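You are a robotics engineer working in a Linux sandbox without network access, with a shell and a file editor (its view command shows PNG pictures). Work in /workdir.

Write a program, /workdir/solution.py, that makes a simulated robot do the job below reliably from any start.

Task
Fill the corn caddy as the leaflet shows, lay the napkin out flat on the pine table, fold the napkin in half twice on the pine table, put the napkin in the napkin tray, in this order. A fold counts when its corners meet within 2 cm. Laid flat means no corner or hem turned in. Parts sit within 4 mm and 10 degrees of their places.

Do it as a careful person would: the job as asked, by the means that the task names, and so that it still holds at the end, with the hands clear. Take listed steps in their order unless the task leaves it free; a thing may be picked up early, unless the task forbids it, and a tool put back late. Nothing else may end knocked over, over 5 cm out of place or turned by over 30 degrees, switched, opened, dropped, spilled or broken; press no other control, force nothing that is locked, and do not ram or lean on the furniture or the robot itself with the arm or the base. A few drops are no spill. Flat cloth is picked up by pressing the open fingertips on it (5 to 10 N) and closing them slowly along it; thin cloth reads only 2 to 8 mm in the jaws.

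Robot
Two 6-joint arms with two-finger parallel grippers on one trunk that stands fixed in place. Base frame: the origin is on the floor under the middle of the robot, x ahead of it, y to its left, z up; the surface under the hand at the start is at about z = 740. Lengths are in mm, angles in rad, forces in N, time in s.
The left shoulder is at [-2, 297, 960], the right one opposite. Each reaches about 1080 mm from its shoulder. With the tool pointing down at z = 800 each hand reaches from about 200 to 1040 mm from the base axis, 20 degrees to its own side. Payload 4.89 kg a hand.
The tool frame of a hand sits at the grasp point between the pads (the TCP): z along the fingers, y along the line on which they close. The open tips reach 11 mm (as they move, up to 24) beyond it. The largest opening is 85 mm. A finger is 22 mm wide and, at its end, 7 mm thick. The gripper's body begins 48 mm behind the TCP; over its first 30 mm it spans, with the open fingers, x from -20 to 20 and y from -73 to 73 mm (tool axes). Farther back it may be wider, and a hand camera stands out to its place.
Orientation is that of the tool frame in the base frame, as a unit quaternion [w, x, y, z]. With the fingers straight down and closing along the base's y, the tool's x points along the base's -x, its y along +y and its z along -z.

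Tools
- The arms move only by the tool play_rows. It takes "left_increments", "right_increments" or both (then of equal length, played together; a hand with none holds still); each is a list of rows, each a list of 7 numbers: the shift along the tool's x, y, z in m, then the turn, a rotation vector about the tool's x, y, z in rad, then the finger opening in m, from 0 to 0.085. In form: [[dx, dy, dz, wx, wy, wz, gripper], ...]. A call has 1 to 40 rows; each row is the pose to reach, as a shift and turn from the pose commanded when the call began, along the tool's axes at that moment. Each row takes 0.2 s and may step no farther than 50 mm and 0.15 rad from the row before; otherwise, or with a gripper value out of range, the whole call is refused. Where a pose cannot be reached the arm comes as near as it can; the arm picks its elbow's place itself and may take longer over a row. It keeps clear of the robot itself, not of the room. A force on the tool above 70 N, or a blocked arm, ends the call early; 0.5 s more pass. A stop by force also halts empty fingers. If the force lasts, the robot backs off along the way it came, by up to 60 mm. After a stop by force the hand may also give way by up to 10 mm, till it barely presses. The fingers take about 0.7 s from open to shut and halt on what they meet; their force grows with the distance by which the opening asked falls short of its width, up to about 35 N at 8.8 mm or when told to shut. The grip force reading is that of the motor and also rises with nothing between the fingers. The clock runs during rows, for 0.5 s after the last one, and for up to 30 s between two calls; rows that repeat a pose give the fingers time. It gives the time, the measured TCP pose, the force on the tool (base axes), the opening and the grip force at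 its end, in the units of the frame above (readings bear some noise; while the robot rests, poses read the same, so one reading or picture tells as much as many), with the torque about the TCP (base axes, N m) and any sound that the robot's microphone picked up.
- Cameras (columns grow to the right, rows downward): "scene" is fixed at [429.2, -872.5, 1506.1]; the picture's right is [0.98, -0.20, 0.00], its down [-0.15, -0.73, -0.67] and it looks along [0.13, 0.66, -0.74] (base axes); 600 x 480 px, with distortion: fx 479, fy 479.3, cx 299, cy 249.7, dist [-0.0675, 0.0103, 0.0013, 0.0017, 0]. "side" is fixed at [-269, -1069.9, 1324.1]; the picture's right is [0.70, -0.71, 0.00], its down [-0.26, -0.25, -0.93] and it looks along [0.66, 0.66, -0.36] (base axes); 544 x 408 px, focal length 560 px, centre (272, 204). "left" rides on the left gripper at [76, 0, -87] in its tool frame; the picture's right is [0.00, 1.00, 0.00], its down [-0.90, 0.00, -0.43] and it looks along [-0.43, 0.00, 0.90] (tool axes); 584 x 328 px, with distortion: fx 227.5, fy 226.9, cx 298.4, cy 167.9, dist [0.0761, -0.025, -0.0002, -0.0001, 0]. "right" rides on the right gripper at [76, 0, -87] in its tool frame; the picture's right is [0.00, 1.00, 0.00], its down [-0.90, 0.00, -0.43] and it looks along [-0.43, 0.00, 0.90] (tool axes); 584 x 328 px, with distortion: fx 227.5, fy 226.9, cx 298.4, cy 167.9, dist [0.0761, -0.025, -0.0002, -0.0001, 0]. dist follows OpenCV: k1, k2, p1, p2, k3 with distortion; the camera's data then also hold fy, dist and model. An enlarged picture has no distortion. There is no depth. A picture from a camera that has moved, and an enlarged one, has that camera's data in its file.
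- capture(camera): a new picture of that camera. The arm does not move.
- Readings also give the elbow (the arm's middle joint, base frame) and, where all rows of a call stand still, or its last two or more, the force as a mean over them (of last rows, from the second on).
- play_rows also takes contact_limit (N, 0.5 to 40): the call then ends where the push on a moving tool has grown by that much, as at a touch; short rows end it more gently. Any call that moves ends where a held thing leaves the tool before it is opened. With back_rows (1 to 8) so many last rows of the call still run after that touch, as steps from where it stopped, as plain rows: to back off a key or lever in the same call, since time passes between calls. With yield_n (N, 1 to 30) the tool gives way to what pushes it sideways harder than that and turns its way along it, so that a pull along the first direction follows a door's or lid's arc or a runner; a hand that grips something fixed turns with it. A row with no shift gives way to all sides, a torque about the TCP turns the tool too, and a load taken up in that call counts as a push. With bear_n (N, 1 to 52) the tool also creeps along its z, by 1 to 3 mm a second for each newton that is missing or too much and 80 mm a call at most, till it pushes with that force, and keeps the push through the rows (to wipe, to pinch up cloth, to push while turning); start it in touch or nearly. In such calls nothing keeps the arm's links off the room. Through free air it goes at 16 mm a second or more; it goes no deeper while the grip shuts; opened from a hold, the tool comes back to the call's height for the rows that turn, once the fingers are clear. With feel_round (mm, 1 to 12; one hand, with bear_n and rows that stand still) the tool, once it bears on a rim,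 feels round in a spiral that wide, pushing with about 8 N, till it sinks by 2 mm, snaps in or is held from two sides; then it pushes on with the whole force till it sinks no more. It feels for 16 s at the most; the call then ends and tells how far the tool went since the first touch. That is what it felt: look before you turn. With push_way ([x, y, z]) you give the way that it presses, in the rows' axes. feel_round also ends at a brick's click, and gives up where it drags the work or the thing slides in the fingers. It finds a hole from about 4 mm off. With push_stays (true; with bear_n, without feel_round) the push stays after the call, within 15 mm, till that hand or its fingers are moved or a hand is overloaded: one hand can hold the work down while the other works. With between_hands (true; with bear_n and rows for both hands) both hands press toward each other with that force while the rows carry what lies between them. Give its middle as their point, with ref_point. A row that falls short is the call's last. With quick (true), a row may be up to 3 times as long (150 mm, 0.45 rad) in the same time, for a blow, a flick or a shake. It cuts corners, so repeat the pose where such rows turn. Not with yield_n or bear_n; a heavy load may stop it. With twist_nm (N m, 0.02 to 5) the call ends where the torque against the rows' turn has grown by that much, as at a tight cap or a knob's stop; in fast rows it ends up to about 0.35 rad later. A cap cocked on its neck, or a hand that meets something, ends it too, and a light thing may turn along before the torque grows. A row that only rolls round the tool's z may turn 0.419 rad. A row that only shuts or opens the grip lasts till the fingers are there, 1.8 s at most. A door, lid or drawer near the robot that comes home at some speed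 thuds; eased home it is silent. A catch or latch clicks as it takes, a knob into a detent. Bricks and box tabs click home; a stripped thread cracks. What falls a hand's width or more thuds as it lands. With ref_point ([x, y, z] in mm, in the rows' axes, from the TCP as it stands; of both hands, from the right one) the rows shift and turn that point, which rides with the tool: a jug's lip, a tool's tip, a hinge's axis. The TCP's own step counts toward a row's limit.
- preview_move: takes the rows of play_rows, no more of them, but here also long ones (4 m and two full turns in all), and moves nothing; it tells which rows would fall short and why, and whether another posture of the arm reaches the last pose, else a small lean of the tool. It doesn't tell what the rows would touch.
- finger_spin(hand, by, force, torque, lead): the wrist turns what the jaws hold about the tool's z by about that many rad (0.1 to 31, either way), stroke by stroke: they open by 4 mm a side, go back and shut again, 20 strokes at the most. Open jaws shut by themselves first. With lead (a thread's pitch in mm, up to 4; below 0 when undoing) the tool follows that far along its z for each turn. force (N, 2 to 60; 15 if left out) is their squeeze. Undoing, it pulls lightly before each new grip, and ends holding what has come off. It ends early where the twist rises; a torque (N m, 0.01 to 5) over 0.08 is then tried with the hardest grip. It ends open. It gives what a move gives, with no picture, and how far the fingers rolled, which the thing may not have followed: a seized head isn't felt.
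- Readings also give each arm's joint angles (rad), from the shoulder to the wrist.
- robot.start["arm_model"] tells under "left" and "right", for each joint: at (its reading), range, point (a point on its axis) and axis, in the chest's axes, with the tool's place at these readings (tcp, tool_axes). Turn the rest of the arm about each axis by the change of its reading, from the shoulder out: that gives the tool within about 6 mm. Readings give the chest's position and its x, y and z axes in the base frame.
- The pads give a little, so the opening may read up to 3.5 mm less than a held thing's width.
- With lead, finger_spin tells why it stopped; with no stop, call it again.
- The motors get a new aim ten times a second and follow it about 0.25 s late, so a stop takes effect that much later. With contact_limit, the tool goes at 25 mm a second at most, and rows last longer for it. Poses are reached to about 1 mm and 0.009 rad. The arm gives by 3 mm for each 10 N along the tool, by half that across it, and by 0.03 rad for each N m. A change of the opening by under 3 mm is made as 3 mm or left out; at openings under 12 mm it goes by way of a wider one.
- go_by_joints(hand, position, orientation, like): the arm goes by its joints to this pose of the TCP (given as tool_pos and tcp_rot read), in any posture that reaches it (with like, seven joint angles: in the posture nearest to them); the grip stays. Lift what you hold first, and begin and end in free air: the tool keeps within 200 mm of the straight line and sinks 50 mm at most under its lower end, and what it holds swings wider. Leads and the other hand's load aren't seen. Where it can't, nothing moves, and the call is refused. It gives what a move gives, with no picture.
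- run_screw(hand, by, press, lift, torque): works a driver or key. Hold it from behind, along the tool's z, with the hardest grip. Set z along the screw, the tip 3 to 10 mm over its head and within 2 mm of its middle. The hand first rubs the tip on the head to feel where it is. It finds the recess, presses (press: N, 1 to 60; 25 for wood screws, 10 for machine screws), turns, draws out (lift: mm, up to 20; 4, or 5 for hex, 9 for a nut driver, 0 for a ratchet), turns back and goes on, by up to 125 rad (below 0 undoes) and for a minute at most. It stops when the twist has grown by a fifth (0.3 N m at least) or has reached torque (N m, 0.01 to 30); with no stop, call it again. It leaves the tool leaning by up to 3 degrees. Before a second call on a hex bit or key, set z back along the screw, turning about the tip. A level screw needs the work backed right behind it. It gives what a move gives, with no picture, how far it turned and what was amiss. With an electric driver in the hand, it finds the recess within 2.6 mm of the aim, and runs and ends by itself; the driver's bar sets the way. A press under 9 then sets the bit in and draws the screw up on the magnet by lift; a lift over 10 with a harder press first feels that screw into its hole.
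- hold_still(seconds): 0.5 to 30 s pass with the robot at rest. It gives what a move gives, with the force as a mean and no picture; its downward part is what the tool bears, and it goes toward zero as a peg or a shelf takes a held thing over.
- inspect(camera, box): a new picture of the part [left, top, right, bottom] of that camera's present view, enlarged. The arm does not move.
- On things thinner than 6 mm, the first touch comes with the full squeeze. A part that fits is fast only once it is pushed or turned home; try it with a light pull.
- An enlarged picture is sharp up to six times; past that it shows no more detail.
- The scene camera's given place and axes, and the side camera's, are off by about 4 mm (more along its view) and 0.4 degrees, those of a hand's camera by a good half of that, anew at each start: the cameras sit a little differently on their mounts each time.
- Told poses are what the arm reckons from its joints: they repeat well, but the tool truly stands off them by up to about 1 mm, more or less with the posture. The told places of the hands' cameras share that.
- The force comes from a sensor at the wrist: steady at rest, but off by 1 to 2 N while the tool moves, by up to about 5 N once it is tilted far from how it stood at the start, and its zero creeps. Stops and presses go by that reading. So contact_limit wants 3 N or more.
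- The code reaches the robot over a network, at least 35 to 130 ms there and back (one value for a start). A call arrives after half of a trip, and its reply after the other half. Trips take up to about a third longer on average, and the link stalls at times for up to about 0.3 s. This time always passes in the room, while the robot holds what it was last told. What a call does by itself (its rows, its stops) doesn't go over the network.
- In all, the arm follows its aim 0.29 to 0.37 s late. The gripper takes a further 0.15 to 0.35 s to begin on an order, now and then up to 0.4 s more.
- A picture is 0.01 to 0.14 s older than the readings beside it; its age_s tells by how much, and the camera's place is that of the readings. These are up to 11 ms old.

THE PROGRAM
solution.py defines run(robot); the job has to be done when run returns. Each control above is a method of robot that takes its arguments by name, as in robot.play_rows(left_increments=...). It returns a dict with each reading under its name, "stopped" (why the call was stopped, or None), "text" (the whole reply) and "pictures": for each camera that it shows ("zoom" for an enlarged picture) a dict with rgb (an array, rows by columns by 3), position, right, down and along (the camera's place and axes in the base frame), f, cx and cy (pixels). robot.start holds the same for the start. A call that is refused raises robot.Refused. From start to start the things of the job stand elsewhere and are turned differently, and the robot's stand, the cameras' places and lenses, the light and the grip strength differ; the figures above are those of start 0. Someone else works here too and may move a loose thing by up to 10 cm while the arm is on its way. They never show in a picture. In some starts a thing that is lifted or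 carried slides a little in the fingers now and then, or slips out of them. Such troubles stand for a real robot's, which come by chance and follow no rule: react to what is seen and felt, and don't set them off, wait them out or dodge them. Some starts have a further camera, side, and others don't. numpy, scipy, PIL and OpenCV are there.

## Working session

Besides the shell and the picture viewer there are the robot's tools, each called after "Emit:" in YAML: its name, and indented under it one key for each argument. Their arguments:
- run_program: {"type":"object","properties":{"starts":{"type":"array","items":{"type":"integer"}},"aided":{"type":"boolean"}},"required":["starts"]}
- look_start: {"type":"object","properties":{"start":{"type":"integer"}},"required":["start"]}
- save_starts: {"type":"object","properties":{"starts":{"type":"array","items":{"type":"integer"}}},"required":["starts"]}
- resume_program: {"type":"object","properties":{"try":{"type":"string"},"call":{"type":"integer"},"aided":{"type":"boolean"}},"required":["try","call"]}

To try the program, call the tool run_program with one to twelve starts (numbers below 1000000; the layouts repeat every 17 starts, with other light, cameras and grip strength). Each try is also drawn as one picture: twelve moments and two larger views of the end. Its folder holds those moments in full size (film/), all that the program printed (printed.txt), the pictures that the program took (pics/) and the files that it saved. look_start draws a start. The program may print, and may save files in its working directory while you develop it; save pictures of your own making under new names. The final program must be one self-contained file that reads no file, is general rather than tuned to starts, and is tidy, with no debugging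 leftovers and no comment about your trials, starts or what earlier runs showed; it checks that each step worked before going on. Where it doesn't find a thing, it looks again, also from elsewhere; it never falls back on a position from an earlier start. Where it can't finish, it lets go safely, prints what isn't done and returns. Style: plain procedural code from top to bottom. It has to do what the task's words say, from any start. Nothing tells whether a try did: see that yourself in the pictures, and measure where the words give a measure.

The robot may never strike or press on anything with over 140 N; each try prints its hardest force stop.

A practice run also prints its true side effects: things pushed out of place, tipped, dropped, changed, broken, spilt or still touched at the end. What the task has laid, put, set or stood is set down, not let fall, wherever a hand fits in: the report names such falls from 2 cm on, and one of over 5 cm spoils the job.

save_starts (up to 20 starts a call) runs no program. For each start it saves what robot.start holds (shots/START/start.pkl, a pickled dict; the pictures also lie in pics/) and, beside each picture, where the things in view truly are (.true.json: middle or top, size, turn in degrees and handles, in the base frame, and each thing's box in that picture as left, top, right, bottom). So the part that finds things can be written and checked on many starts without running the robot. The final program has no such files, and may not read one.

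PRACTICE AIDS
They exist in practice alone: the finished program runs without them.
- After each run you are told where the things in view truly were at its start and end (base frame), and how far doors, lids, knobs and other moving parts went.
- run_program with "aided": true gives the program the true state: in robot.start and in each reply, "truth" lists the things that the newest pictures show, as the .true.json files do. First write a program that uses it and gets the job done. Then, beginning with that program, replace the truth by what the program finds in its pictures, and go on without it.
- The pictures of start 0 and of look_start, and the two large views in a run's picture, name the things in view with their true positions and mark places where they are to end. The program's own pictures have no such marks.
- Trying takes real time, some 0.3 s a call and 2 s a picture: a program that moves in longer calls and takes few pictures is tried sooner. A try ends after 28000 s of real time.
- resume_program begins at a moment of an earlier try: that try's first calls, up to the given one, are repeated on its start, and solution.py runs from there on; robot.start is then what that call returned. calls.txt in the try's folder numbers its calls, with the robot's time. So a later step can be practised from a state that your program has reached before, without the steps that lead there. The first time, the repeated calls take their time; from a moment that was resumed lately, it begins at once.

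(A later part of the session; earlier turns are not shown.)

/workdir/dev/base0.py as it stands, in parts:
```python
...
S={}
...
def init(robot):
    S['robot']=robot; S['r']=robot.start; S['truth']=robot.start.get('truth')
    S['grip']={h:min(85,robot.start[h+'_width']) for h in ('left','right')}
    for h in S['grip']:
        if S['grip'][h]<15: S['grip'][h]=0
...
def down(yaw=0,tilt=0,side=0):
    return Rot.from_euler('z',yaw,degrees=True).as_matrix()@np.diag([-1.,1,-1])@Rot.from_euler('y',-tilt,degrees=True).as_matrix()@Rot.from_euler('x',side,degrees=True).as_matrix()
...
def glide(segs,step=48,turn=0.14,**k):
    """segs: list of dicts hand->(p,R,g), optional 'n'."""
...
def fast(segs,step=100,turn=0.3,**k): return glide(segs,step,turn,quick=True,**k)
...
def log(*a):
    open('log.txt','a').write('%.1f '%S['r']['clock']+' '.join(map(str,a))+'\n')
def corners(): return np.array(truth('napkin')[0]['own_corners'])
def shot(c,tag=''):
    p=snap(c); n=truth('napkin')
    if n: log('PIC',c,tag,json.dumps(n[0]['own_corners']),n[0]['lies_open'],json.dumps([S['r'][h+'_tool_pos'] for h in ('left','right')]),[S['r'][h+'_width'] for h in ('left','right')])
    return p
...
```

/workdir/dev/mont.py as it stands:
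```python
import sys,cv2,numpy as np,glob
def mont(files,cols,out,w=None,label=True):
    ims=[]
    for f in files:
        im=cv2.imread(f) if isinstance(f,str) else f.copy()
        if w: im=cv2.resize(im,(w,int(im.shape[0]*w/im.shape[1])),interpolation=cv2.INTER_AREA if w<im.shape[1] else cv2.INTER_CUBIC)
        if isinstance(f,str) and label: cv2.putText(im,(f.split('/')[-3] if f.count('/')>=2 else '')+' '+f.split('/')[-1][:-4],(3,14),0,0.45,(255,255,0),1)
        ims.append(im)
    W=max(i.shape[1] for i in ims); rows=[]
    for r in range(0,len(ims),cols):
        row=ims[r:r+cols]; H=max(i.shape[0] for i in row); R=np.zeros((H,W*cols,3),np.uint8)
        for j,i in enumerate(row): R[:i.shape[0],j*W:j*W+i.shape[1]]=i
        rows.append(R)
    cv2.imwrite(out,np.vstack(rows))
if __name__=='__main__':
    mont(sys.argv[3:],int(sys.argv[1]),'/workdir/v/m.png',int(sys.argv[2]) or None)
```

Emit:
run_program:
  starts: [0,1,2,3,4,5,6,7,8,9]
  aided: true

```text
start 0: the program ran to its end; ended at 55 s after 32 calls; force stops 0; side effects: none; picture: runs/006_start0/film.png
truly, at the start (base frame, mm): corn caddy middle [457.0, -394.0, 756.0], turned -80.0 degrees; salt shaker middle [637.0, -401.0, 784.0], turned -165.0 degrees; chili shaker middle [744.0, -370.0, 772.0], turned 136.0 degrees; lavender shaker middle [703.0, -433.0, 784.0], turned -21.0 degrees; butter cup middle [595.0, -543.0, 760.0], turned -45.0 degrees; butter cup lid middle [684.0, -265.0, 764.0], turned 136.0 degrees; corn holder middle [783.0, -440.0, 749.0], turned 35.0 degrees; corn holder middle [624.0, -292.0, 761.0], turned 129.0 degrees; napkin middle [598.0, -34.0, 761.0], its own corners [[598.0, -128.0, 741.0], [509.0, -51.0, 741.0], [674.0, 66.0, 742.0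], [656.0, -24.0, 777.0]], 22% lying open; pine table top [748.0, -240.0, 740.0], turned 90.0 degrees; napkin tray top [516.0, 309.0, 746.0], turned -96.0 degrees; seasoning board middle [643.0, -370.0, 758.0], turned -90.0 degrees; napkin tray middle [516.0, 309.0, 755.0], turned -96.0 degrees
truly, at the end (base frame, mm): corn caddy middle [457.0, -394.0, 756.0], turned -80.0 degrees; salt shaker middle [637.0, -401.0, 784.0], turned -165.0 degrees; chili shaker middle [744.0, -370.0, 772.0], turned 136.0 degrees; lavender shaker middle [703.0, -433.0, 784.0], turned -21.0 degrees; butter cup middle [595.0, -543.0, 760.0], turned -45.0 degrees; butter cup lid middle [684.0, -265.0, 764.0], turned 136.0 degrees; corn holder middle [783.0, -440.0, 749.0], turned 35.0 degrees; corn holder middle [624.0, -292.0, 761.0], turned 129.0 degrees; napkin middle [658.0, 69.0, 757.0], its own corners [[551.0, 25.0, 743.0], [603.0, 108.0, 743.0], [754.0, 36.0, 743.0], [693.0, 112.0, 742.0]], 21% lying open; pine table top [748.0, -240.0, 740.0], turned 90.0 degrees; napkin tray top [515.0, 300.0, 746.0], turned -97.0 degrees; seasoning board middle [643.0, -370.0, 758.0], turned -90.0 degrees; napkin tray middle [515.0, 300.0, 755.0], turned -97.0 degrees

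start 1: the program ran to its end; ended at 48 s after 28 calls; force stops 0; side effects: none; picture: runs/006_start1/film.png
truly, at the start (base frame, mm): corn caddy middle [504.0, -323.0, 756.0], turned -90.0 degrees; salt shaker middle [671.0, -564.0, 757.0], turned 8.0 degrees; chili shaker middle [660.0, -464.0, 757.0], turned 171.0 degrees; lavender shaker middle [765.0, -459.0, 772.0], turned 2.0 degrees; butter cup middle [634.0, -326.0, 772.0], turned -105.0 degrees; butter cup lid middle [827.0, -289.0, 752.0], turned 101.0 degrees; corn holder middle [737.0, -273.0, 761.0], turned -146.0 degrees; corn holder middle [754.0, -222.0, 749.0], turned 2.0 degrees; napkin middle [686.0, 20.0, 762.0], its own corners [[660.0, -83.0, 741.0], [605.0, 23.0, 742.0], [780.0, 108.0, 741.0], [678.0, 28.0, 777.0]], 21% lying open; pine table top [798.0, -190.0, 740.0], turned 90.0 degrees; napkin tray top [548.0, 330.0, 746.0], turned -98.0 degrees; seasoning board middle [672.0, -307.0, 758.0], turned -90.0 degrees; napkin tray middle [548.0, 330.0, 755.0], turned -98.0 degrees
truly, at the end (base frame, mm): corn caddy middle [504.0, -323.0, 756.0], turned -90.0 degrees; salt shaker middle [671.0, -564.0, 757.0], turned 8.0 degrees; chili shaker middle [660.0, -464.0, 757.0], turned 171.0 degrees; lavender shaker middle [765.0, -459.0, 772.0], turned 2.0 degrees; butter cup middle [634.0, -326.0, 772.0], turned -105.0 degrees; butter cup lid middle [827.0, -289.0, 752.0], turned 101.0 degrees; corn holder middle [737.0, -273.0, 761.0], turned -146.0 degrees; corn holder middle [754.0, -222.0, 749.0], turned 2.0 degrees; napkin middle [644.0, 47.0, 752.0], its own corners [[670.0, 135.0, 748.0], [691.0, 11.0, 743.0], [602.0, -166.0, 744.0], [716.0, 40.0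, 741.0]], 30% lying open; pine table top [798.0, -190.0, 740.0], turned 90.0 degrees; napkin tray top [548.0, 330.0, 746.0], turned -98.0 degrees; seasoning board middle [672.0, -307.0, 758.0], turned -90.0 degrees; napkin tray middle [548.0, 330.0, 755.0], turned -98.0 degrees

start 2: the program ran to its end; ended at 55 s after 32 calls; force stops 0; side effects: none; picture: runs/006_start2/film.png
truly, at the start (base frame, mm): corn caddy middle [462.0, -391.0, 756.0], turned -82.0 degrees; salt shaker middle [621.0, -593.0, 772.0], turned 46.0 degrees; chili shaker middle [593.0, -480.0, 784.0], turned 62.0 degrees; lavender shaker middle [707.0, -560.0, 772.0], turned 18.0 degrees; butter cup middle [605.0, -403.0, 772.0], turned 66.0 degrees; butter cup lid middle [683.0, -328.0, 764.0], turned -88.0 degrees; corn holder middle [699.0, -492.0, 761.0], turned 121.0 degrees; corn holder middle [553.0, -552.0, 749.0], turned -88.0 degrees; napkin middle [646.0, -129.0, 761.0], its own corners [[636.0, -254.0, 741.0], [584.0, -163.0, 741.0], [700.0, -27.0, 742.0], [650.0, -105.0, 784.0]], 22% lying open; pine table top [748.0, -290.0, 740.0], turned 90.0 degrees; napkin tray top [514.0, 229.0, 746.0], turned -94.0 degrees; seasoning board middle [643.0, -420.0, 758.0], turned -90.0 degrees; napkin tray middle [514.0, 229.0, 755.0], turned -94.0 degrees
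truly, at the end (base frame, mm): corn caddy middle [462.0, -391.0, 756.0], turned -82.0 degrees; salt shaker middle [621.0, -593.0, 772.0], turned 46.0 degrees; chili shaker middle [593.0, -480.0, 784.0], turned 62.0 degrees; lavender shaker middle [707.0, -560.0, 772.0], turned 18.0 degrees; butter cup middle [605.0, -403.0, 772.0], turned 66.0 degrees; butter cup lid middle [683.0, -328.0, 764.0], turned -88.0 degrees; corn holder middle [699.0, -492.0, 761.0], turned 121.0 degrees; corn holder middle [553.0, -552.0, 749.0], turned -88.0 degrees; napkin middle [628.0, -240.0, 750.0], its own corners [[392.0, -268.0, 753.0], [693.0, -209.0, 771.0], [599.0, -192.0, 741.0], [727.0, -327.0, 746.0]], 30% lying open; pine table top [748.0, -290.0, 740.0], turned 90.0 degrees; napkin tray top [514.0, 229.0, 746.0], turned -94.0 degrees; seasoning board middle [643.0, -420.0, 758.0], turned -90.0 degrees; napkin tray middle [514.0, 229.0, 755.0], turned -94.0 degrees

start 3: the program ran to its end; ended at 48 s after 28 calls; force stops 0; side effects: none; picture: runs/006_start3/film.png
truly, at the start (base frame, mm): corn caddy middle [456.0, -397.0, 756.0], turned -91.0 degrees; salt shaker middle [674.0, -576.0, 757.0], turned 177.0 degrees; chili shaker middle [750.0, -474.0, 772.0], turned -11.0 degrees; lavender shaker middle [596.0, -561.0, 772.0], turned 15.0 degrees; butter cup middle [702.0, -383.0, 772.0], turned 4.0 degrees; butter cup lid middle [598.0, -371.0, 764.0], turned -93.0 degrees; corn holder middle [666.0, -323.0, 761.0], turned 38.0 degrees; corn holder middle [633.0, -320.0, 761.0], turned -23.0 degrees; napkin middle [586.0, -90.0, 761.0], its own corners [[578.0, -178.0, 741.0], [508.0, -97.0, 741.0], [652.0, 10.0, 741.0], [605.0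, -73.0, 793.0]], 22% lying open; pine table top [748.0, -290.0, 740.0], turned 90.0 degrees; napkin tray top [521.0, 263.0, 746.0], turned -92.0 degrees; napkin tray middle [521.0, 263.0, 755.0], turned -92.0 degrees; seasoning board middle [632.0, -408.0, 758.0], turned -93.0 degrees
truly, at the end (base frame, mm): corn caddy middle [421.0, -348.0, 756.0], turned -89.0 degrees; salt shaker middle [674.0, -576.0, 757.0], turned 177.0 degrees; chili shaker middle [750.0, -474.0, 772.0], turned -11.0 degrees; lavender shaker middle [596.0, -561.0, 772.0], turned 15.0 degrees; butter cup middle [702.0, -383.0, 772.0], turned 4.0 degrees; butter cup lid middle [598.0, -371.0, 764.0], turned -93.0 degrees; corn holder middle [666.0, -323.0, 761.0], turned 38.0 degrees; corn holder middle [633.0, -320.0, 761.0], turned -23.0 degrees; napkin middle [580.0, -133.0, 760.0], its own corners [[534.0, -165.0, 741.0], [557.0, -144.0, 740.0], [718.0, -109.0, 741.0], [554.0, -89.0, 741.0]], 23% lying open; pine table top [748.0, -290.0, 740.0], turned 90.0 degrees; napkin tray top [521.0, 263.0, 746.0], turned -92.0 degrees; seasoning board middle [632.0, -408.0, 758.0], turned -93.0 degrees

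start 4: the program ran to its end; ended at 46 s after 32 calls; force stops 0; side effects: none; picture: runs/006_start4/film.png
truly, at the start (base frame, mm): corn caddy middle [504.0, -331.0, 756.0], turned -90.0 degrees; salt shaker middle [663.0, -150.0, 757.0], turned -175.0 degrees; chili shaker middle [664.0, -356.0, 784.0], turned -95.0 degrees; lavender shaker middle [742.0, -467.0, 772.0], turned -14.0 degrees; butter cup middle [806.0, -223.0, 760.0], turned -61.0 degrees; butter cup lid middle [625.0, -291.0, 764.0], turned 87.0 degrees; corn holder middle [610.0, -435.0, 749.0], turned 7.0 degrees; corn holder middle [698.0, -266.0, 761.0], turned -178.0 degrees; napkin middle [591.0, 30.0, 760.0], its own corners [[593.0, -66.0, 741.0], [513.0, 19.0, 741.0], [682.0, 114.0, 741.0], [598.0, 34.0, 788.0]], 23% lying open; pine table top [798.0, -190.0, 740.0], turned 90.0 degrees; napkin tray top [568.0, 337.0, 746.0], turned -80.0 degrees; seasoning board middle [693.0, -320.0, 758.0], turned -90.0 degrees; napkin tray middle [568.0, 337.0, 755.0], turned -80.0 degrees; caddy leaflet middle [1000.0, -212.0, 873.0], turned -79.0 degrees
truly, at the end (base frame, mm): corn caddy middle [504.0, -331.0, 756.0], turned -90.0 degrees; salt shaker middle [663.0, -150.0, 757.0], turned -175.0 degrees; chili shaker middle [664.0, -356.0, 784.0], turned -95.0 degrees; lavender shaker middle [742.0, -467.0, 772.0], turned -14.0 degrees; butter cup middle [806.0, -223.0, 760.0], turned -61.0 degrees; butter cup lid middle [625.0, -291.0, 764.0], turned 87.0 degrees; corn holder middle [610.0, -435.0, 749.0], turned 7.0 degrees; corn holder middle [698.0, -266.0, 761.0], turned -178.0 degrees; napkin middle [616.0, -6.0, 743.0], its own corners [[439.0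, 149.0, 745.0], [484.0, -122.0, 743.0], [762.0, -18.0, 741.0], [768.0, 144.0, 741.0]], 76% lying open; pine table top [798.0, -190.0, 740.0], turned 90.0 degrees; napkin tray top [568.0, 337.0, 746.0], turned -80.0 degrees; seasoning board middle [693.0, -320.0, 758.0], turned -90.0 degrees; napkin tray middle [568.0, 337.0, 755.0], turned -80.0 degrees

start 5: the program ran to its end; ended at 58 s after 28 calls; force stops 0; side effects: none; picture: runs/006_start5/film.png
truly, at the start (base frame, mm): corn caddy middle [491.0, -309.0, 756.0], turned -92.0 degrees; salt shaker middle [734.0, -144.0, 757.0], turned -178.0 degrees; chili shaker middle [680.0, -482.0, 772.0], turned -17.0 degrees; lavender shaker middle [625.0, -377.0, 784.0], turned -70.0 degrees; butter cup middle [770.0, -446.0, 768.0], turned -77.0 degrees; butter cup lid middle [657.0, -284.0, 764.0], turned -90.0 degrees; corn holder middle [817.0, -323.0, 749.0], turned -176.0 degrees; corn holder middle [732.0, -286.0, 761.0], turned 129.0 degrees; napkin middle [657.0, 58.0, 758.0], its own corners [[651.0, -37.0, 741.0], [584.0, 43.0, 741.0], [735.0, 145.0, 741.0], [741.0, 28.0, 770.0]], 25% lying open; pine table top [798.0, -190.0, 740.0], turned 90.0 degrees; napkin tray top [577.0, 358.0, 746.0], turned -76.0 degrees; seasoning board middle [693.0, -320.0, 758.0], turned -90.0 degrees; napkin tray middle [577.0, 358.0, 755.0], turned -76.0 degrees
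truly, at the end (base frame, mm): corn caddy middle [491.0, -309.0, 756.0], turned -92.0 degrees; chili shaker middle [680.0, -482.0, 772.0], turned -17.0 degrees; lavender shaker middle [625.0, -377.0, 784.0], turned -70.0 degrees; butter cup middle [770.0, -446.0, 768.0], turned -77.0 degrees; butter cup lid middle [657.0, -284.0, 764.0], turned -90.0 degrees; corn holder middle [817.0, -323.0, 749.0], turned -176.0 degrees; corn holder middle [732.0, -286.0, 761.0], turned 129.0 degrees; napkin middle [621.0, -138.0, 756.0], its own corners [[459.0, -127.0, 741.0], [601.0, -99.0, 741.0], [750.0, -120.0, 743.0], [704.0, -139.0, 749.0]], 28% lying open; pine table top [798.0, -190.0, 740.0], turned 90.0 degrees; napkin tray top [577.0, 358.0, 746.0], turned -76.0 degrees; seasoning board middle [693.0, -320.0, 758.0], turned -90.0 degrees

start 6: the program ran to its end; ended at 50 s after 32 calls; force stops 0; side effects: none; picture: runs/006_start6/film.png
truly, at the start (base frame, mm): corn caddy middle [451.0, -397.0, 756.0], turned -90.0 degrees; salt shaker middle [656.0, -258.0, 784.0], turned -19.0 degrees; chili shaker middle [723.0, -317.0, 772.0], turned 26.0 degrees; lavender shaker middle [750.0, -404.0, 772.0], turned -144.0 degrees; butter cup middle [662.0, -544.0, 760.0], turned 94.0 degrees; butter cup lid middle [593.0, -319.0, 764.0], turned -93.0 degrees; corn holder middle [586.0, -385.0, 761.0], turned 107.0 degrees; corn holder middle [671.0, -318.0, 761.0], turned -155.0 degrees; napkin middle [597.0, -68.0, 762.0], its own corners [[567.0, -167.0, 741.0], [513.0, -74.0, 741.0], [678.0, -2.0, 745.0], [604.0, -77.0, 802.0]], 22% lying open; pine table top [748.0, -240.0, 740.0], turned 90.0 degrees; napkin tray top [507.0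, 288.0, 746.0], turned -81.0 degrees; seasoning board middle [628.0, -357.0, 758.0], turned -93.0 degrees; napkin tray middle [507.0, 288.0, 755.0], turned -81.0 degrees
truly, at the end (base frame, mm): corn caddy middle [451.0, -397.0, 756.0], turned -90.0 degrees; salt shaker middle [656.0, -258.0, 784.0], turned -19.0 degrees; chili shaker middle [723.0, -317.0, 772.0], turned 26.0 degrees; lavender shaker middle [750.0, -404.0, 772.0], turned -144.0 degrees; butter cup middle [662.0, -544.0, 760.0], turned 94.0 degrees; butter cup lid middle [593.0, -319.0, 764.0], turned -93.0 degrees; corn holder middle [586.0, -385.0, 761.0], turned 107.0 degrees; corn holder middle [671.0, -318.0, 761.0], turned -155.0 degrees; napkin middle [524.0, -21.0, 745.0], its own corners [[697.0, -187.0, 742.0], [409.0, -142.0, 741.0], [392.0, 61.0, 741.0], [642.0, 134.0, 741.0]], 72% lying open; pine table top [748.0, -240.0, 740.0], turned 90.0 degrees; napkin tray top [507.0, 288.0, 746.0], turned -81.0 degrees; seasoning board middle [628.0, -357.0, 758.0], turned -93.0 degrees; napkin tray middle [507.0, 288.0, 755.0], turned -81.0 degrees

start 7: the program ran to its end; ended at 43 s after 28 calls; force stops 0; side effects: none; picture: runs/006_start7/film.png
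truly, at the start (base frame, mm): corn caddy middle [497.0, -351.0, 756.0], turned -95.0 degrees; salt shaker middle [735.0, -291.0, 784.0], turned -165.0 degrees; chili shaker middle [582.0, -479.0, 757.0], turned -91.0 degrees; lavender shaker middle [813.0, -413.0, 772.0], turned -62.0 degrees; butter cup middle [657.0, -406.0, 772.0], turned -90.0 degrees; butter cup lid middle [657.0, -334.0, 764.0], turned -90.0 degrees; corn holder middle [685.0, -537.0, 749.0], turned 82.0 degrees; corn holder middle [787.0, -295.0, 749.0], turned -23.0 degrees; napkin middle [669.0, -66.0, 761.0], its own corners [[677.0, -168.0, 741.0], [585.0, -100.0, 741.0], [731.0, 40.0, 741.0], [752.0, -67.0, 747.0]], 23% lying open; pine table top [798.0, -240.0, 740.0], turned 90.0 degrees; napkin tray top [552.0, 272.0, 746.0], turned -95.0 degrees; napkin tray middle [552.0, 272.0, 755.0], turned -95.0 degrees; seasoning board middle [693.0, -370.0, 758.0], turned -90.0 degrees
truly, at the end (base frame, mm): corn caddy middle [497.0, -351.0, 756.0], turned -95.0 degrees; salt shaker middle [735.0, -291.0, 784.0], turned -165.0 degrees; chili shaker middle [582.0, -479.0, 757.0], turned -91.0 degrees; lavender shaker middle [813.0, -413.0, 772.0], turned -62.0 degrees; butter cup middle [657.0, -406.0, 772.0], turned -90.0 degrees; butter cup lid middle [657.0, -334.0, 764.0], turned -90.0 degrees; corn holder middle [685.0, -537.0, 749.0], turned 82.0 degrees; corn holder middle [787.0, -295.0, 749.0], turned -23.0 degrees; napkin middle [574.0, -95.0, 758.0], its own corners [[566.0, -191.0, 741.0], [582.0, -76.0, 741.0], [662.0, -2.0, 746.0], [583.0, -143.0, 780.0]], 22% lying open; pine table top [798.0, -240.0, 740.0], turned 90.0 degrees; napkin tray top [552.0, 272.0, 746.0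], turned -95.0 degrees; seasoning board middle [693.0, -370.0, 758.0], turned -90.0 degrees; napkin tray middle [552.0, 272.0, 755.0], turned -95.0 degrees

start 8: the program ran to its end; ended at 58 s after 32 calls; force stops 0; side effects: none; picture: runs/006_start8/film.png
truly, at the start (base frame, mm): corn caddy middle [472.0, -400.0, 756.0], turned -92.0 degrees; salt shaker middle [608.0, -372.0, 784.0], turned -64.0 degrees; chili shaker middle [602.0, -594.0, 757.0], turned -179.0 degrees; lavender shaker middle [754.0, -399.0, 772.0], turned 116.0 degrees; butter cup middle [607.0, -456.0, 772.0], turned -90.0 degrees; butter cup lid middle [719.0, -579.0, 752.0], turned 63.0 degrees; corn holder middle [667.0, -368.0, 761.0], turned 153.0 degrees; corn holder middle [744.0, -470.0, 749.0], turned 127.0 degrees; napkin middle [567.0, -50.0, 760.0], its own corners [[557.0, -134.0, 741.0], [492.0, -54.0, 741.0], [646.0, 49.0, 742.0], [585.0, -38.0, 793.0]], 23% lying open; pine table top [748.0, -290.0, 740.0], turned 90.0 degrees; napkin tray top [535.0, 238.0, 746.0], turned -67.0 degrees; seasoning board middle [643.0, -420.0, 758.0], turned -90.0 degrees; napkin tray middle [535.0, 238.0, 755.0], turned -67.0 degrees
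truly, at the end (base frame, mm): corn caddy middle [472.0, -400.0, 756.0], turned -92.0 degrees; salt shaker middle [608.0, -372.0, 784.0], turned -64.0 degrees; chili shaker middle [602.0, -594.0, 757.0], turned -179.0 degrees; lavender shaker middle [754.0, -399.0, 772.0], turned 116.0 degrees; butter cup middle [607.0, -456.0, 772.0], turned -90.0 degrees; butter cup lid middle [719.0, -579.0, 752.0], turned 63.0 degrees; corn holder middle [667.0, -368.0, 761.0], turned 153.0 degrees; corn holder middle [744.0, -470.0, 749.0], turned 127.0 degrees; napkin middle [673.0, 30.0, 756.0], its own corners [[606.0, -125.0, 741.0], [613.0, 20.0, 740.0], [800.0, 86.0, 748.0], [728.0, 22.0, 759.0]], 26% lying open; pine table top [748.0, -290.0, 740.0], turned 90.0 degrees; napkin tray top [537.0, 232.0, 746.0], turned -67.0 degrees; seasoning board middle [643.0, -420.0, 758.0], turned -90.0 degrees; napkin tray middle [537.0, 232.0, 755.0], turned -67.0 degrees

start 9: the program ran to its end; ended at 56 s after 28 calls; force stops 0; side effects: none; picture: runs/006_start9/film.png
truly, at the start (base frame, mm): corn caddy middle [401.0, -364.0, 756.0], turned -86.0 degrees; salt shaker middle [693.0, -307.0, 772.0], turned -80.0 degrees; chili shaker middle [590.0, -306.0, 784.0], turned -144.0 degrees; lavender shaker middle [488.0, -328.0, 760.0], turned 98.0 degrees; butter cup middle [601.0, -531.0, 760.0], turned -110.0 degrees; butter cup lid middle [543.0, -422.0, 764.0], turned -97.0 degrees; corn holder middle [707.0, -382.0, 749.0], turned 44.0 degrees; corn holder middle [669.0, -228.0, 749.0], turned -145.0 degrees; napkin middle [551.0, 22.0, 762.0], its own corners [[541.0, -70.0, 741.0], [478.0, 12.0, 741.0], [620.0, 113.0, 741.0], [576.0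, 41.0, 790.0]], 21% lying open; pine table top [698.0, -240.0, 740.0], turned 90.0 degrees; napkin tray top [477.0, 319.0, 746.0], turned -67.0 degrees; seasoning board middle [593.0, -370.0, 758.0], turned -90.0 degrees; napkin tray middle [477.0, 319.0, 755.0], turned -67.0 degrees
truly, at the end (base frame, mm): corn caddy middle [401.0, -364.0, 756.0], turned -86.0 degrees; salt shaker middle [693.0, -307.0, 772.0], turned -80.0 degrees; chili shaker middle [590.0, -306.0, 784.0], turned -144.0 degrees; lavender shaker middle [488.0, -328.0, 760.0], turned 98.0 degrees; butter cup middle [601.0, -531.0, 760.0], turned -110.0 degrees; butter cup lid middle [543.0, -422.0, 764.0], turned -97.0 degrees; corn holder middle [707.0, -382.0, 749.0], turned 44.0 degrees; corn holder middle [654.0, -238.0, 749.0], turned 40.0 degrees; napkin middle [540.0, -141.0, 757.0], its own corners [[358.0, -144.0, 745.0], [660.0, -219.0, 756.0], [515.0, -83.0, 744.0], [603.0, -94.0, 768.0]], 23% lying open; pine table top [698.0, -240.0, 740.0], turned 90.0 degrees; napkin tray top [477.0, 319.0, 746.0], turned -67.0 degrees; seasoning board middle [593.0, -370.0, 758.0], turned -90.0 degrees
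```

```bash
cd /workdir; ls runs/006_start0; ls -ld --time-style=full-iso runs/006* | awk '{print $7,$9}' | tr '\n' ' '; for i in 0 4 6 1; do echo; echo == $i; sed 's/\.0\b//g; s/, /,/g' runs/006_start$i/log.txt | cut -c1-170; done
```

```text
calls.txt
film
film.png
log.txt
pics
printed.txt
solution.py
18:52:15.120046602 runs/006_start0 18:51:36.080044956 runs/006_start1 18:54:30.024052292 runs/006_start2 18:51:29.928044696 runs/006_start3 18:53:05.800048740 runs/006_start4 18:55:07.668053880 runs/006_start5 18:53:43.468050329 runs/006_start6 18:51:34.880044905 runs/006_start7 18:52:30.320047243 runs/006_start8 18:55:41.404055303 runs/006_start9 
== 0
1.7 PIC left heap [[598,-128,741],[509,-51,741],[674,66,742],[656,-24,777]] 0.22 [[537.6,-50.1,980.2],[450.5,-414.5,1080]] [85.3,85.3]
8.8 pinch left [638.9,86.6,765.4] 2 [0.8,0.3,6.2]
12.3 PIC right hang1 [[539,-83,843],[536,-44,948],[605,-82,1213],[620,-39,1031]] 0.09 [[579.2,-51.2,1266.2],[447.9,-280.2,1129.8]] [2,85.3]
13.9 PIC right pre [[534,-65,842],[530,-32,948],[607,-81,1212],[620,-35,1030]] 0.09 [[579.5,-51,1266.1],[490,-140.7,930.8]] [2,70]
17.6 PIC right grip [[551,-38,843],[524,-21,950],[605,-82,1213],[623,-30,1032]] 0.08 [[579.4,-51.2,1266.1],[535.8,-63.1,851.9]] [2,0]
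19.1 PIC side two [[549,59,741],[587,162,792],[666,50,1047],[669,106,861]] 0.12 [[638.6,80.6,1100.4],[577.5,-149.8,1100.8]] [2,0]
23.6 PIC left hang2 [[545,29,741],[591,118,741],[751,36,742],[688,112,742]] 0.22 [[448.1,209.8,1130.8],[578.5,-49,1248.9]] [85.3,0]
25.5 PIC left hang2 [[545,29,741],[591,118,741],[751,36,742],[688,112,742]] 0.22 [[448,209.9,1130.7],[578.3,-49.8,1250.8]] [85.3,0]
27.4 PIC left hang2 [[545,29,741],[591,118,741],[751,36,742],[688,112,742]] 0.22 [[448,209.9,1130.7],[578.2,-50.1,1250.1]] [85.3,0]
29.9 PIC side hang2 [[545,29,741],[591,118,741],[751,36,742],[688,112,742]] 0.22 [[448,209.9,1130.7],[578.2,-50,1250.1]] [85.3,0]
31.5 PIC left pre [[545,29,741],[591,118,741],[751,36,742],[688,112,742]] 0.22 [[544.4,172.6,818.5],[577.9,-50.4,1249.3]] [50.4,0]
38.8 PIC left grip [[550,38,741],[617,115,741],[751,36,742],[696,107,740]] 0.2 [[600,119.3,757.4],[577,-50.2,1249.4]] [56,0]
40.4 stopped play_rows stopped in row 3 (left hand): the held thing left the tool; the commanded pose is now the 
46.4 PIC side stretch [[551,25,743],[603,108,743],[754,36,743],[693,112,742]] 0.21 [[637.9,115,1130.3],[637.8,-215,1129.9]] [0,0]
46.4 half 161.00012878782852 [-0.2,0,-0.4] [0.3,0.5,-0.3]
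50.3 PIC side laid [[551,25,743],[603,108,743],[754,36,743],[693,112,742]] 0.21 [[407.9,110.1,772.1],[408.4,-211.7,772]] [0,0]
55 PIC left flat [[551,25,743],[603,108,743],[754,36,743],[693,112,742]] 0.21 [[538.2,-49,1030.6],[478.6,-400.4,999.5]] [85.3,85.3]
55 real 290.3391845226288

== 4
1.4 PIC left heap [[593,-66,741],[513,19,741],[682,114,741],[598,34,788]] 0.23 [[587.5,-0.3,979.6],[625.4,-348.1,1017.5]] [85.2,85.2]
7.2 pinch left [670.2,17.4,765.8] 1.9 [-0.1,-0.4,6.1]
10.4 PIC right hang1 [[560,-19,1005],[655,7,882],[661,-40,980],[655,19,1186]] 0.12 [[627.1,1.4,1267.1],[498.2,-230.1,1129.9]] [1.7,85.2]
11.8 PIC right pre [[568,-12,1002],[649,13,882],[670,-26,978],[655,22,1187]] 0.12 [[627.2,2.3,1266.2],[605.9,-50.7,969.2]] [1.7,70.3]
15.9 PIC right grip [[566,-20,1003],[663,29,899],[693,-19,980],[655,22,1187]] 0.11 [[626.6,1.7,1266.1],[650.2,15.5,892.4]] [1.7,0.7]
17.3 PIC side two [[614,-46,966],[641,-86,1100],[724,-7,849],[715,145,1019]] 0.23 [[688.7,129.8,1100],[627.5,-100.7,1100.2]] [1.7,0.7]
21.6 PIC left hang2 [[582,-45,942],[646,6,1241],[674,-19,962],[699,38,802]] 0.13 [[498.9,260.2,1130.1],[628.4,0.1,1249.8]] [85.2,0.7]
23.3 PIC left hang2 [[586,64,947],[644,-8,1242],[641,-47,962],[678,-71,803]] 0.14 [[498.8,260.1,1130],[627.2,-0.4,1250.3]] [85.2,0.7]
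24.9 PIC left hang2 [[669,65,947],[635,-16,1241],[610,-36,960],[639,-53,801]] 0.12 [[498.8,260.3,1130],[628.3,0.1,1249.8]] [85.2,0.7]
27.2 PIC side hang2 [[570,21,943],[644,6,1241],[676,-9,960],[683,-9,800]] 0.12 [[498.8,260.2,1130.1],[628.1,0.3,1249.9]] [85.2,0.7]
28.5 PIC left pre [[580,40,944],[644,6,1241],[668,-18,960],[685,-5,800]] 0.13 [[523.5,77.1,1019.2],[627.7,0.3,1250.3]] [49.9,0.7]
31.8 PIC left grip [[576,43,946],[644,6,1241],[660,-22,959],[689,-3,800]] 0.13 [[583.8,34.2,943.7],[628,0.1,1250]] [1.2,0.7]
36.4 stopped play_rows stopped in row 2 (right hand): the force on the tool changed by as much as was asked; the 
36.4 PIC side stretch [[681,132,1140],[706,-132,1121],[721,-42,846],[726,133,799]] 0.12 [[687.9,132,1130.3],[688.2,-132.1,1130.2]] [1.2,0.7]
36.4 half 128.0500946610793 [-0.4,0,-0.4] [-0.6,0,-0.7]
40.7 PIC side laid [[452,129,781],[478,-128,762],[762,-18,741],[767,143,741]] 0.7 [[458.9,129.6,771.3],[459.5,-127.7,771.4]] [1.2,0.7]
45.6 PIC left flat [[439,149,745],[484,-122,743],[762,-18,741],[768,144,741]] 0.76 [[589.5,1.2,1029.8],[528.8,-349.6,999.8]] [84.7,85.2]
45.6 real 292.8853552341461

== 6
1.1 PIC left heap [[567,-167,741],[513,-74,741],[678,-2,745],[604,-77,802]] 0.22 [[536.8,-50.3,979.2],[516,-401.7,1001.5]] [85.3,85.3]
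6.9 pinch left [650.3,26.1,766.8] 2 [0.8,0.1,7.8]
10.6 PIC right hang1 [[597,-22,877],[519,-11,857],[571,-63,1064],[512,-39,1135]] 0.12 [[577.5,-48.6,1266.5],[448.8,-279.9,1129.4]] [1.5,85.3]
12.4 PIC right pre [[605,-32,877],[544,9,857],[566,-62,1065],[519,-26,1135]] 0.12 [[578.3,-47.9,1266.4],[458.6,-80.6,923.5]] [1.5,70]
16.3 PIC right grip [[601,-27,877],[569,45,873],[563,-58,1067],[528,-16,1134]] 0.11 [[577.7,-48.3,1266.3],[544.7,10.8,867.4]] [1.5,0.8]
17.9 PIC side two [[557,-150,853],[559,-138,1109],[684,41,893],[598,-4,1012]] 0.16 [[637.9,80.2,1100],[577.7,-150.6,1100.8]] [1.5,0.8]
21.9 PIC left hang2 [[600,-51,993],[575,-10,1243],[611,-70,926],[645,-52,813]] 0.14 [[448.5,210.1,1129.8],[578.7,-49,1249.3]] [85.3,0.8]
23.7 PIC left hang2 [[588,-57,993],[605,-20,1246],[578,-74,926],[635,-108,815]] 0.15 [[448.4,210.1,1129.8],[578.4,-49.8,1249.9]] [85.3,0.8]
25.4 PIC left hang2 [[581,-65,992],[619,-51,1245],[562,-75,927],[579,-134,816]] 0.14 [[448.4,210.1,1129.8],[577.5,-50,1249.8]] [85.3,0.8]
27.7 PIC side hang2 [[595,-55,991],[577,-11,1242],[612,-77,927],[641,-77,814]] 0.14 [[448.4,210.1,1129.8],[578.6,-50.1,1250]] [85.3,0.8]
30 PIC left pre [[592,-53,991],[577,-11,1243],[607,-75,927],[647,-60,814]] 0.14 [[538.1,14.1,1047.7],[578.3,-50,1250.2]] [50.4,0.8]
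35.9 PIC left grip [[608,-85,997],[578,-11,1240],[594,-97,934],[668,-71,818]] 0.11 [[596.6,-59.4,991.8],[578.3,-50.1,1250.2]] [9.9,0.8]
40.9 stopped play_rows stopped in row 2 (right hand): the force on the tool changed by as much as was asked; the 
40.9 PIC side stretch [[649,-196,857],[630,-163,1122],[592,57,1079],[655,124,840]] 0.09 [[637.6,81.5,1129.5],[638,-181.9,1129.9]] [9.9,0.8]
40.9 half 127.70030372022686 [0.1,-0.1,-0.3] [0,0.3,-0.5]
45.3 PIC side laid [[697,-187,741],[408,-156,755],[399,54,741],[642,134,741]] 0.68 [[409,77.3,772.3],[407.8,-176.1,772.2]] [9.9,0.8]
49.7 PIC left flat [[697,-187,742],[409,-142,741],[392,61,741],[642,134,741]] 0.72 [[537.8,-50.2,1030.4],[478.4,-400.6,998.7]] [85.3,85.3]
49.7 real 328.6143834590912

== 1
1.1 PIC left heap [[660,-83,741],[605,23,742],[780,108,741],[678,28,777]] 0.21 [[587.8,-0.9,980.1],[510.5,-376.2,1028]] [85.1,85.1]
6.7 pinch left [632.9,-66,765.8] 2.5 [0.8,-0.3,6.1]
9.4 PIC side hang1 [[643,-4,1174],[696,-46,947],[615,-19,774],[707,-24,915]] 0.08 [[628.5,0.9,1206.7],[568,-329.9,1000]] [2.5,85.1]
13.8 PIC right drag1 [[663,146,827],[691,10,743],[592,-165,744],[716,40,741]] 0.29 [[648.2,150.1,860.3],[567.9,-140.1,930.1]] [2.5,85.1]
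19 pinch right [597.7,-140.2,765.3] 0 [-1.1,0.2,4.9]
19 PIC right grip [[663,146,827],[691,10,743],[603,-167,740],[716,40,741]] 0.29 [[648.1,150,860.3],[597.7,-140.2,765.3]] [2.5,0]
23 PIC side hang2 [[670,135,748],[691,11,743],[602,-166,744],[716,40,741]] 0.3 [[568.3,329.7,999.4],[628,-1.4,1227.4]] [85.1,0]
25.6 PIC left drag2 [[670,135,748],[691,11,743],[602,-166,744],[716,40,741]] 0.3 [[586.2,118.1,982.8],[634,60.5,1230.6]] [85.1,0]
30.9 pinch left [586.1,118.2,954.5] 0 [0,-0.3,0.3]
30.9 PIC left grip [[670,135,748],[691,11,743],[602,-166,744],[716,40,741]] 0.3 [[586.1,118.2,954.5],[634,60.5,1230.6]] [0,0]
40.3 PIC side stretch [[670,135,748],[691,11,743],[602,-166,744],[716,40,741]] 0.3 [[687.1,166.2,1129.8],[689.4,-165.7,1130.1]] [0,0]
40.3 half 161.9540523759513 [0.2,0.2,0.9] [-0.2,0.2,-0.1]
43.8 PIC side laid [[670,135,748],[691,11,743],[602,-166,744],[716,40,741]] 0.3 [[456.9,162.6,773.6],[457.5,-162.8,772.8]] [0,0]
47.8 PIC left flat [[670,135,748],[691,11,743],[602,-166,744],[716,40,741]] 0.3 [[587.3,-0.8,1030.3],[527.6,-350,1000.5]] [84.8,84.8]
47.8 real 268.60760712623596
```

```bash
cd /workdir
python3 dev/mont.py 4 460 $(ls runs/006_start4/pics/*.png | tail -n +5)  $(ls runs/006_start0/pics/*.png | tail -n +6 | head -3)
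```

```text
(no output)
```

View /workdir/v/m.png

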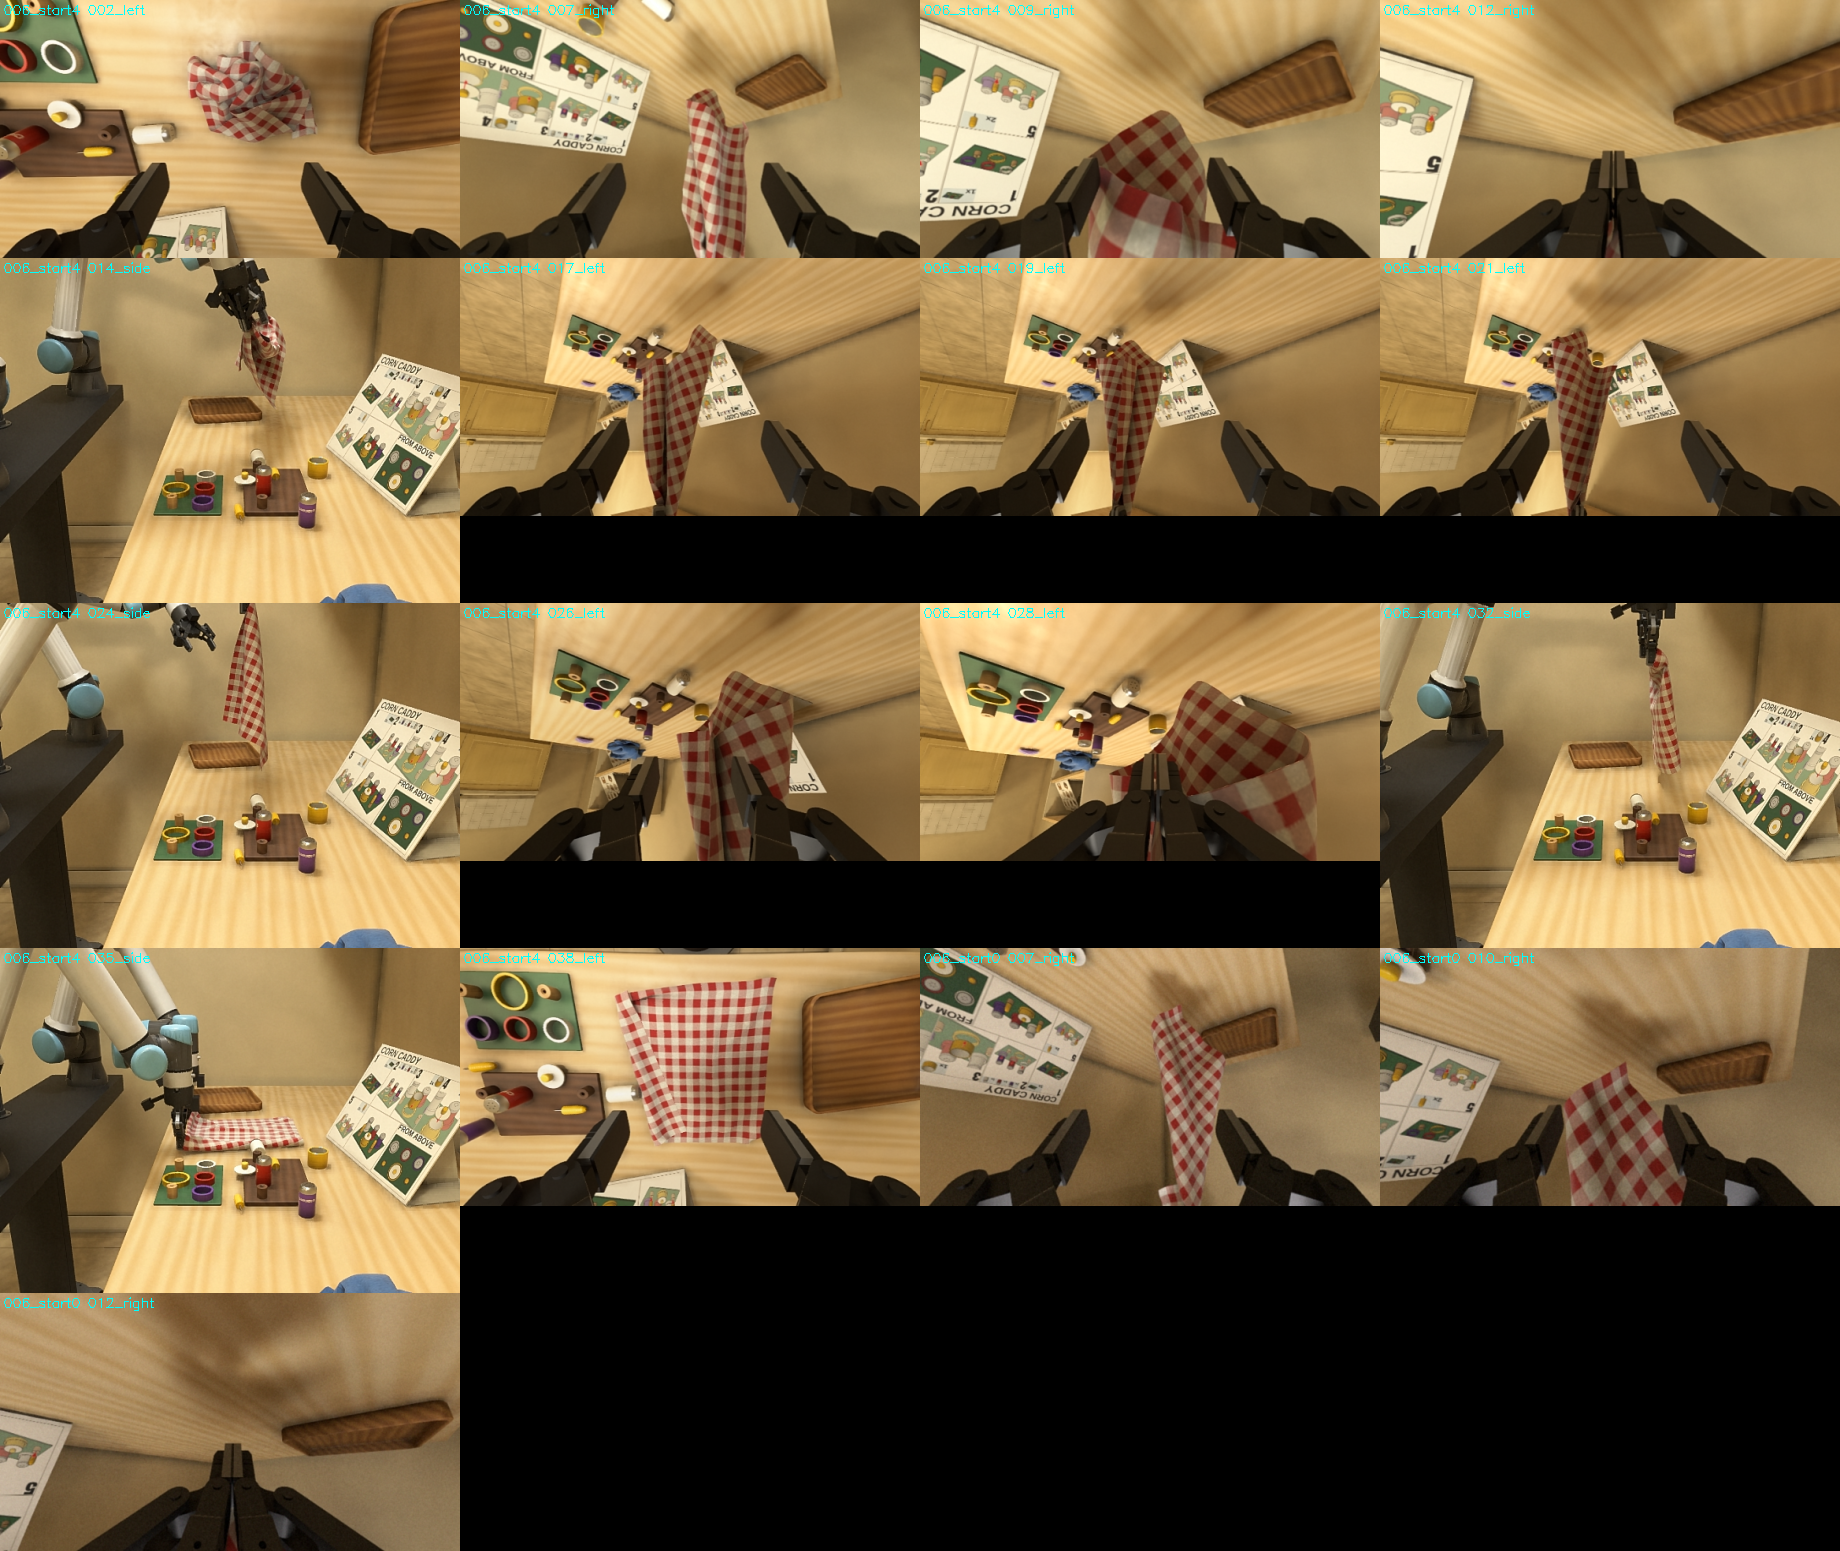

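```bash
cd /workdir; cat > dev/prim.py <<'E'
def unit(v): v=np.asarray(v,float); return v/np.linalg.norm(v)
def ang(v): return np.degrees(np.arctan2(v[1],v[0]))
def vec(a): return np.array([np.cos(np.radians(a)),np.sin(np.radians(a))])
def pair(c,a,s,z,g=None,n=1,lean=0):
    """both hands on a line through c; a = heading of the line's normal; left hand at +90 deg from it"""
    u=vec(a+90)
    return {'left':([*(c+u*s/2),z],down(a-90,lean),g),'right':([*(c-u*s/2),z],down(a+90,lean),g),'n':n}
def info(tag):
    r=S['r']; log(tag,[r[h+'_tool_pos'] for h in ('left','right')],[r[h+'_width'] for h in ('left','right')],[r[h+'_force'] for h in ('left','right')])
def pinch2(p,q,w=30,lean=0):
    if p[1]<q[1]: p,q=q,p
    a=ang(p-q)-90; c=(p+q)/2; s=np.linalg.norm(p-q)
    fast([pair(c,a,s+40,900,w,lean=lean),pair(c,a,s,800,w,lean=lean),pair(c,a,s,769,w,2,lean=lean)])
    glide([{'left':(None,),'right':(None,)},{'left':(None,None,0),'right':(None,None,0),'n':5}],bear_n=7); info('pinch')
    return c,a,s
def look(X,Y,tag):
    fast([{'left':([X+20,Y,1030],down(0,-10),85),'right':([X-60,Y-380,950],down(0),85)}])
    return shot('left',tag)
E
cat > dev/e4.py <<'E'
def run(robot):
    init(robot); t0=time.time()
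    X,Y=628,0; E=403
    c=corners()[:,:2]; u=unit(c[3]-c[0]); n=np.array([u[1],-u[0]])
    p,q=c[3]-u*14+n*22,c[0]+u*14+n*22
    a=ang(p-q)-90; m=(p+q)/2; s=np.linalg.norm(p-q); w=30
    fast([{'left':([720,140,900],down(-60),w),'right':([450,-100,900],down(0),w)},pair(m,a,s,850,w),pair(m,a,s,769,w,2)])
    glide([{'left':(None,),'right':(None,)},{'left':(None,None,0),'right':(None,None,0),'n':5}],bear_n=7); info('pinch')
    shot('left','pinch')
    fast([pair(m+n*60,a,s-5,900),pair(m+n*130,a,s-5,1110),pair(np.array([E+420,Y]),0,s-5,1110),pair(np.array([E+420,Y]),0,s,1110,n=2)],step=70,turn=.2); info('up')
    shot('side','up')
    glide([pair(np.array([E+400,Y]),0,s,1060),pair(np.array([E+100,Y]),0,s,790),pair(np.array([E+65,Y]),0,s,768,n=2)]); shot('left','down')
    glide([pair(np.array([E+65,Y]),0,s,768,34,3),pair(np.array([E+65,Y]),0,s,768,34,1),pair(np.array([E+65,Y]),0,s,850,34,2)])
    look(X,Y,'flat'); log('real',time.time()-t0)
E
cat dev/base0.py dev/cam.py dev/prim.py dev/e4.py > solution.py; python3 -c "import solution"
```

```text
(no output)
```

Emit:
resume_program:
  try: "006_start4"
  call: 32
  aided: true

```text
start 4: the program ran to its end; ended at 70 s after 10 calls; force stops 0; side effects: none; picture: runs/007_start4/film.png
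truly, at the start (base frame, mm): corn caddy middle [504.0, -331.0, 756.0], turned -90.0 degrees; salt shaker middle [663.0, -150.0, 757.0], turned -175.0 degrees; chili shaker middle [664.0, -356.0, 784.0], turned -95.0 degrees; lavender shaker middle [742.0, -467.0, 772.0], turned -14.0 degrees; butter cup middle [806.0, -223.0, 760.0], turned -61.0 degrees; butter cup lid middle [625.0, -291.0, 764.0], turned 87.0 degrees; corn holder middle [610.0, -435.0, 749.0], turned 7.0 degrees; corn holder middle [698.0, -266.0, 761.0], turned -178.0 degrees; napkin middle [591.0, 30.0, 760.0], its own corners [[593.0, -66.0, 741.0], [513.0, 19.0, 741.0], [682.0, 114.0, 741.0], [598.0, 34.0, 788.0]], 23% lying open; pine table top [798.0, -190.0, 740.0], turned 90.0 degrees; napkin tray top [568.0, 337.0, 746.0], turned -80.0 degrees; seasoning board middle [693.0, -320.0, 758.0], turned -90.0 degrees; napkin tray middle [568.0, 337.0, 755.0], turned -80.0 degrees; caddy leaflet middle [1000.0, -212.0, 873.0], turned -79.0 degrees
truly, at the end (base frame, mm): corn caddy middle [504.0, -331.0, 756.0], turned -90.0 degrees; salt shaker middle [663.0, -150.0, 757.0], turned -175.0 degrees; chili shaker middle [664.0, -356.0, 784.0], turned -95.0 degrees; lavender shaker middle [742.0, -467.0, 772.0], turned -14.0 degrees; butter cup middle [806.0, -223.0, 760.0], turned -61.0 degrees; butter cup lid middle [625.0, -291.0, 764.0], turned 87.0 degrees; corn holder middle [610.0, -435.0, 749.0], turned 7.0 degrees; corn holder middle [698.0, -266.0, 761.0], turned -178.0 degrees; napkin middle [603.0, 18.0, 743.0], its own corners [[436.0, -157.0, 741.0], [759.0, -158.0, 741.0], [778.0, 196.0, 743.0], [441.0, 172.0, 741.0]], 93% lying open; napkin tray top [568.0, 337.0, 746.0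], turned -80.0 degrees; seasoning board middle [693.0, -320.0, 758.0], turned -90.0 degrees; napkin tray middle [568.0, 337.0, 755.0], turned -80.0 degrees
```

```bash
cd /workdir; cat > dev/last.sh <<'E'
d=$(ls -d /workdir/runs/*|tail -1); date; echo $d; sed 's/\.0\b//g; s/, /,/g' $d/log.txt | cut -c1-190; tail -1 $d/calls.txt
python3 /workdir/dev/mont.py ${1:-3} ${2:-0} $(ls $d/pics/*.png | grep -v /000_ | tail -${3:-9})
E
bash dev/last.sh 2 0 4
```

```text
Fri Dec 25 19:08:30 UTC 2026
/workdir/runs/007_start4
58.1 pinch [[754.4,122.7,765.4],[453.7,126.8,765.1]] [1.7,1.9] [[0.3,-0.5,5.5],[-1.4,-1.7,8.9]]
58.1 PIC left pinch [[440,139,740],[484,-111,747],[762,-8,741],[773,132,741]] 0.73 [[754.4,122.7,765.4],[453.7,126.8,765.1]] [1.7,1.9]
62.4 up [[824.2,149.6,1106.3],[822.8,-152.9,1104.8]] [1.7,1.9] [[-0.2,-0.4,0.2],[0.4,-0.3,-0.2]]
62.4 PIC side up [[814,-170,1071],[808,-148,773],[854,189,787],[814,161,1063]] 0.11 [[824.2,149.6,1106.3],[822.8,-152.9,1104.8]] [1.7,1.9]
65.7 PIC left down [[456,-168,741],[759,-158,741],[778,196,743],[453,166,741]] 0.89 [[467.9,152.2,769.2],[467.9,-151.6,768.8]] [1.7,1.9]
70.2 PIC left flat [[436,-157,741],[759,-158,741],[778,196,743],[441,172,741]] 0.93 [[646.7,-0.9,1029.5],[567.5,-379.8,949.2]] [85.2,85.2]
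70.2 real 148.21691942214966
42 70.2 s capture
```

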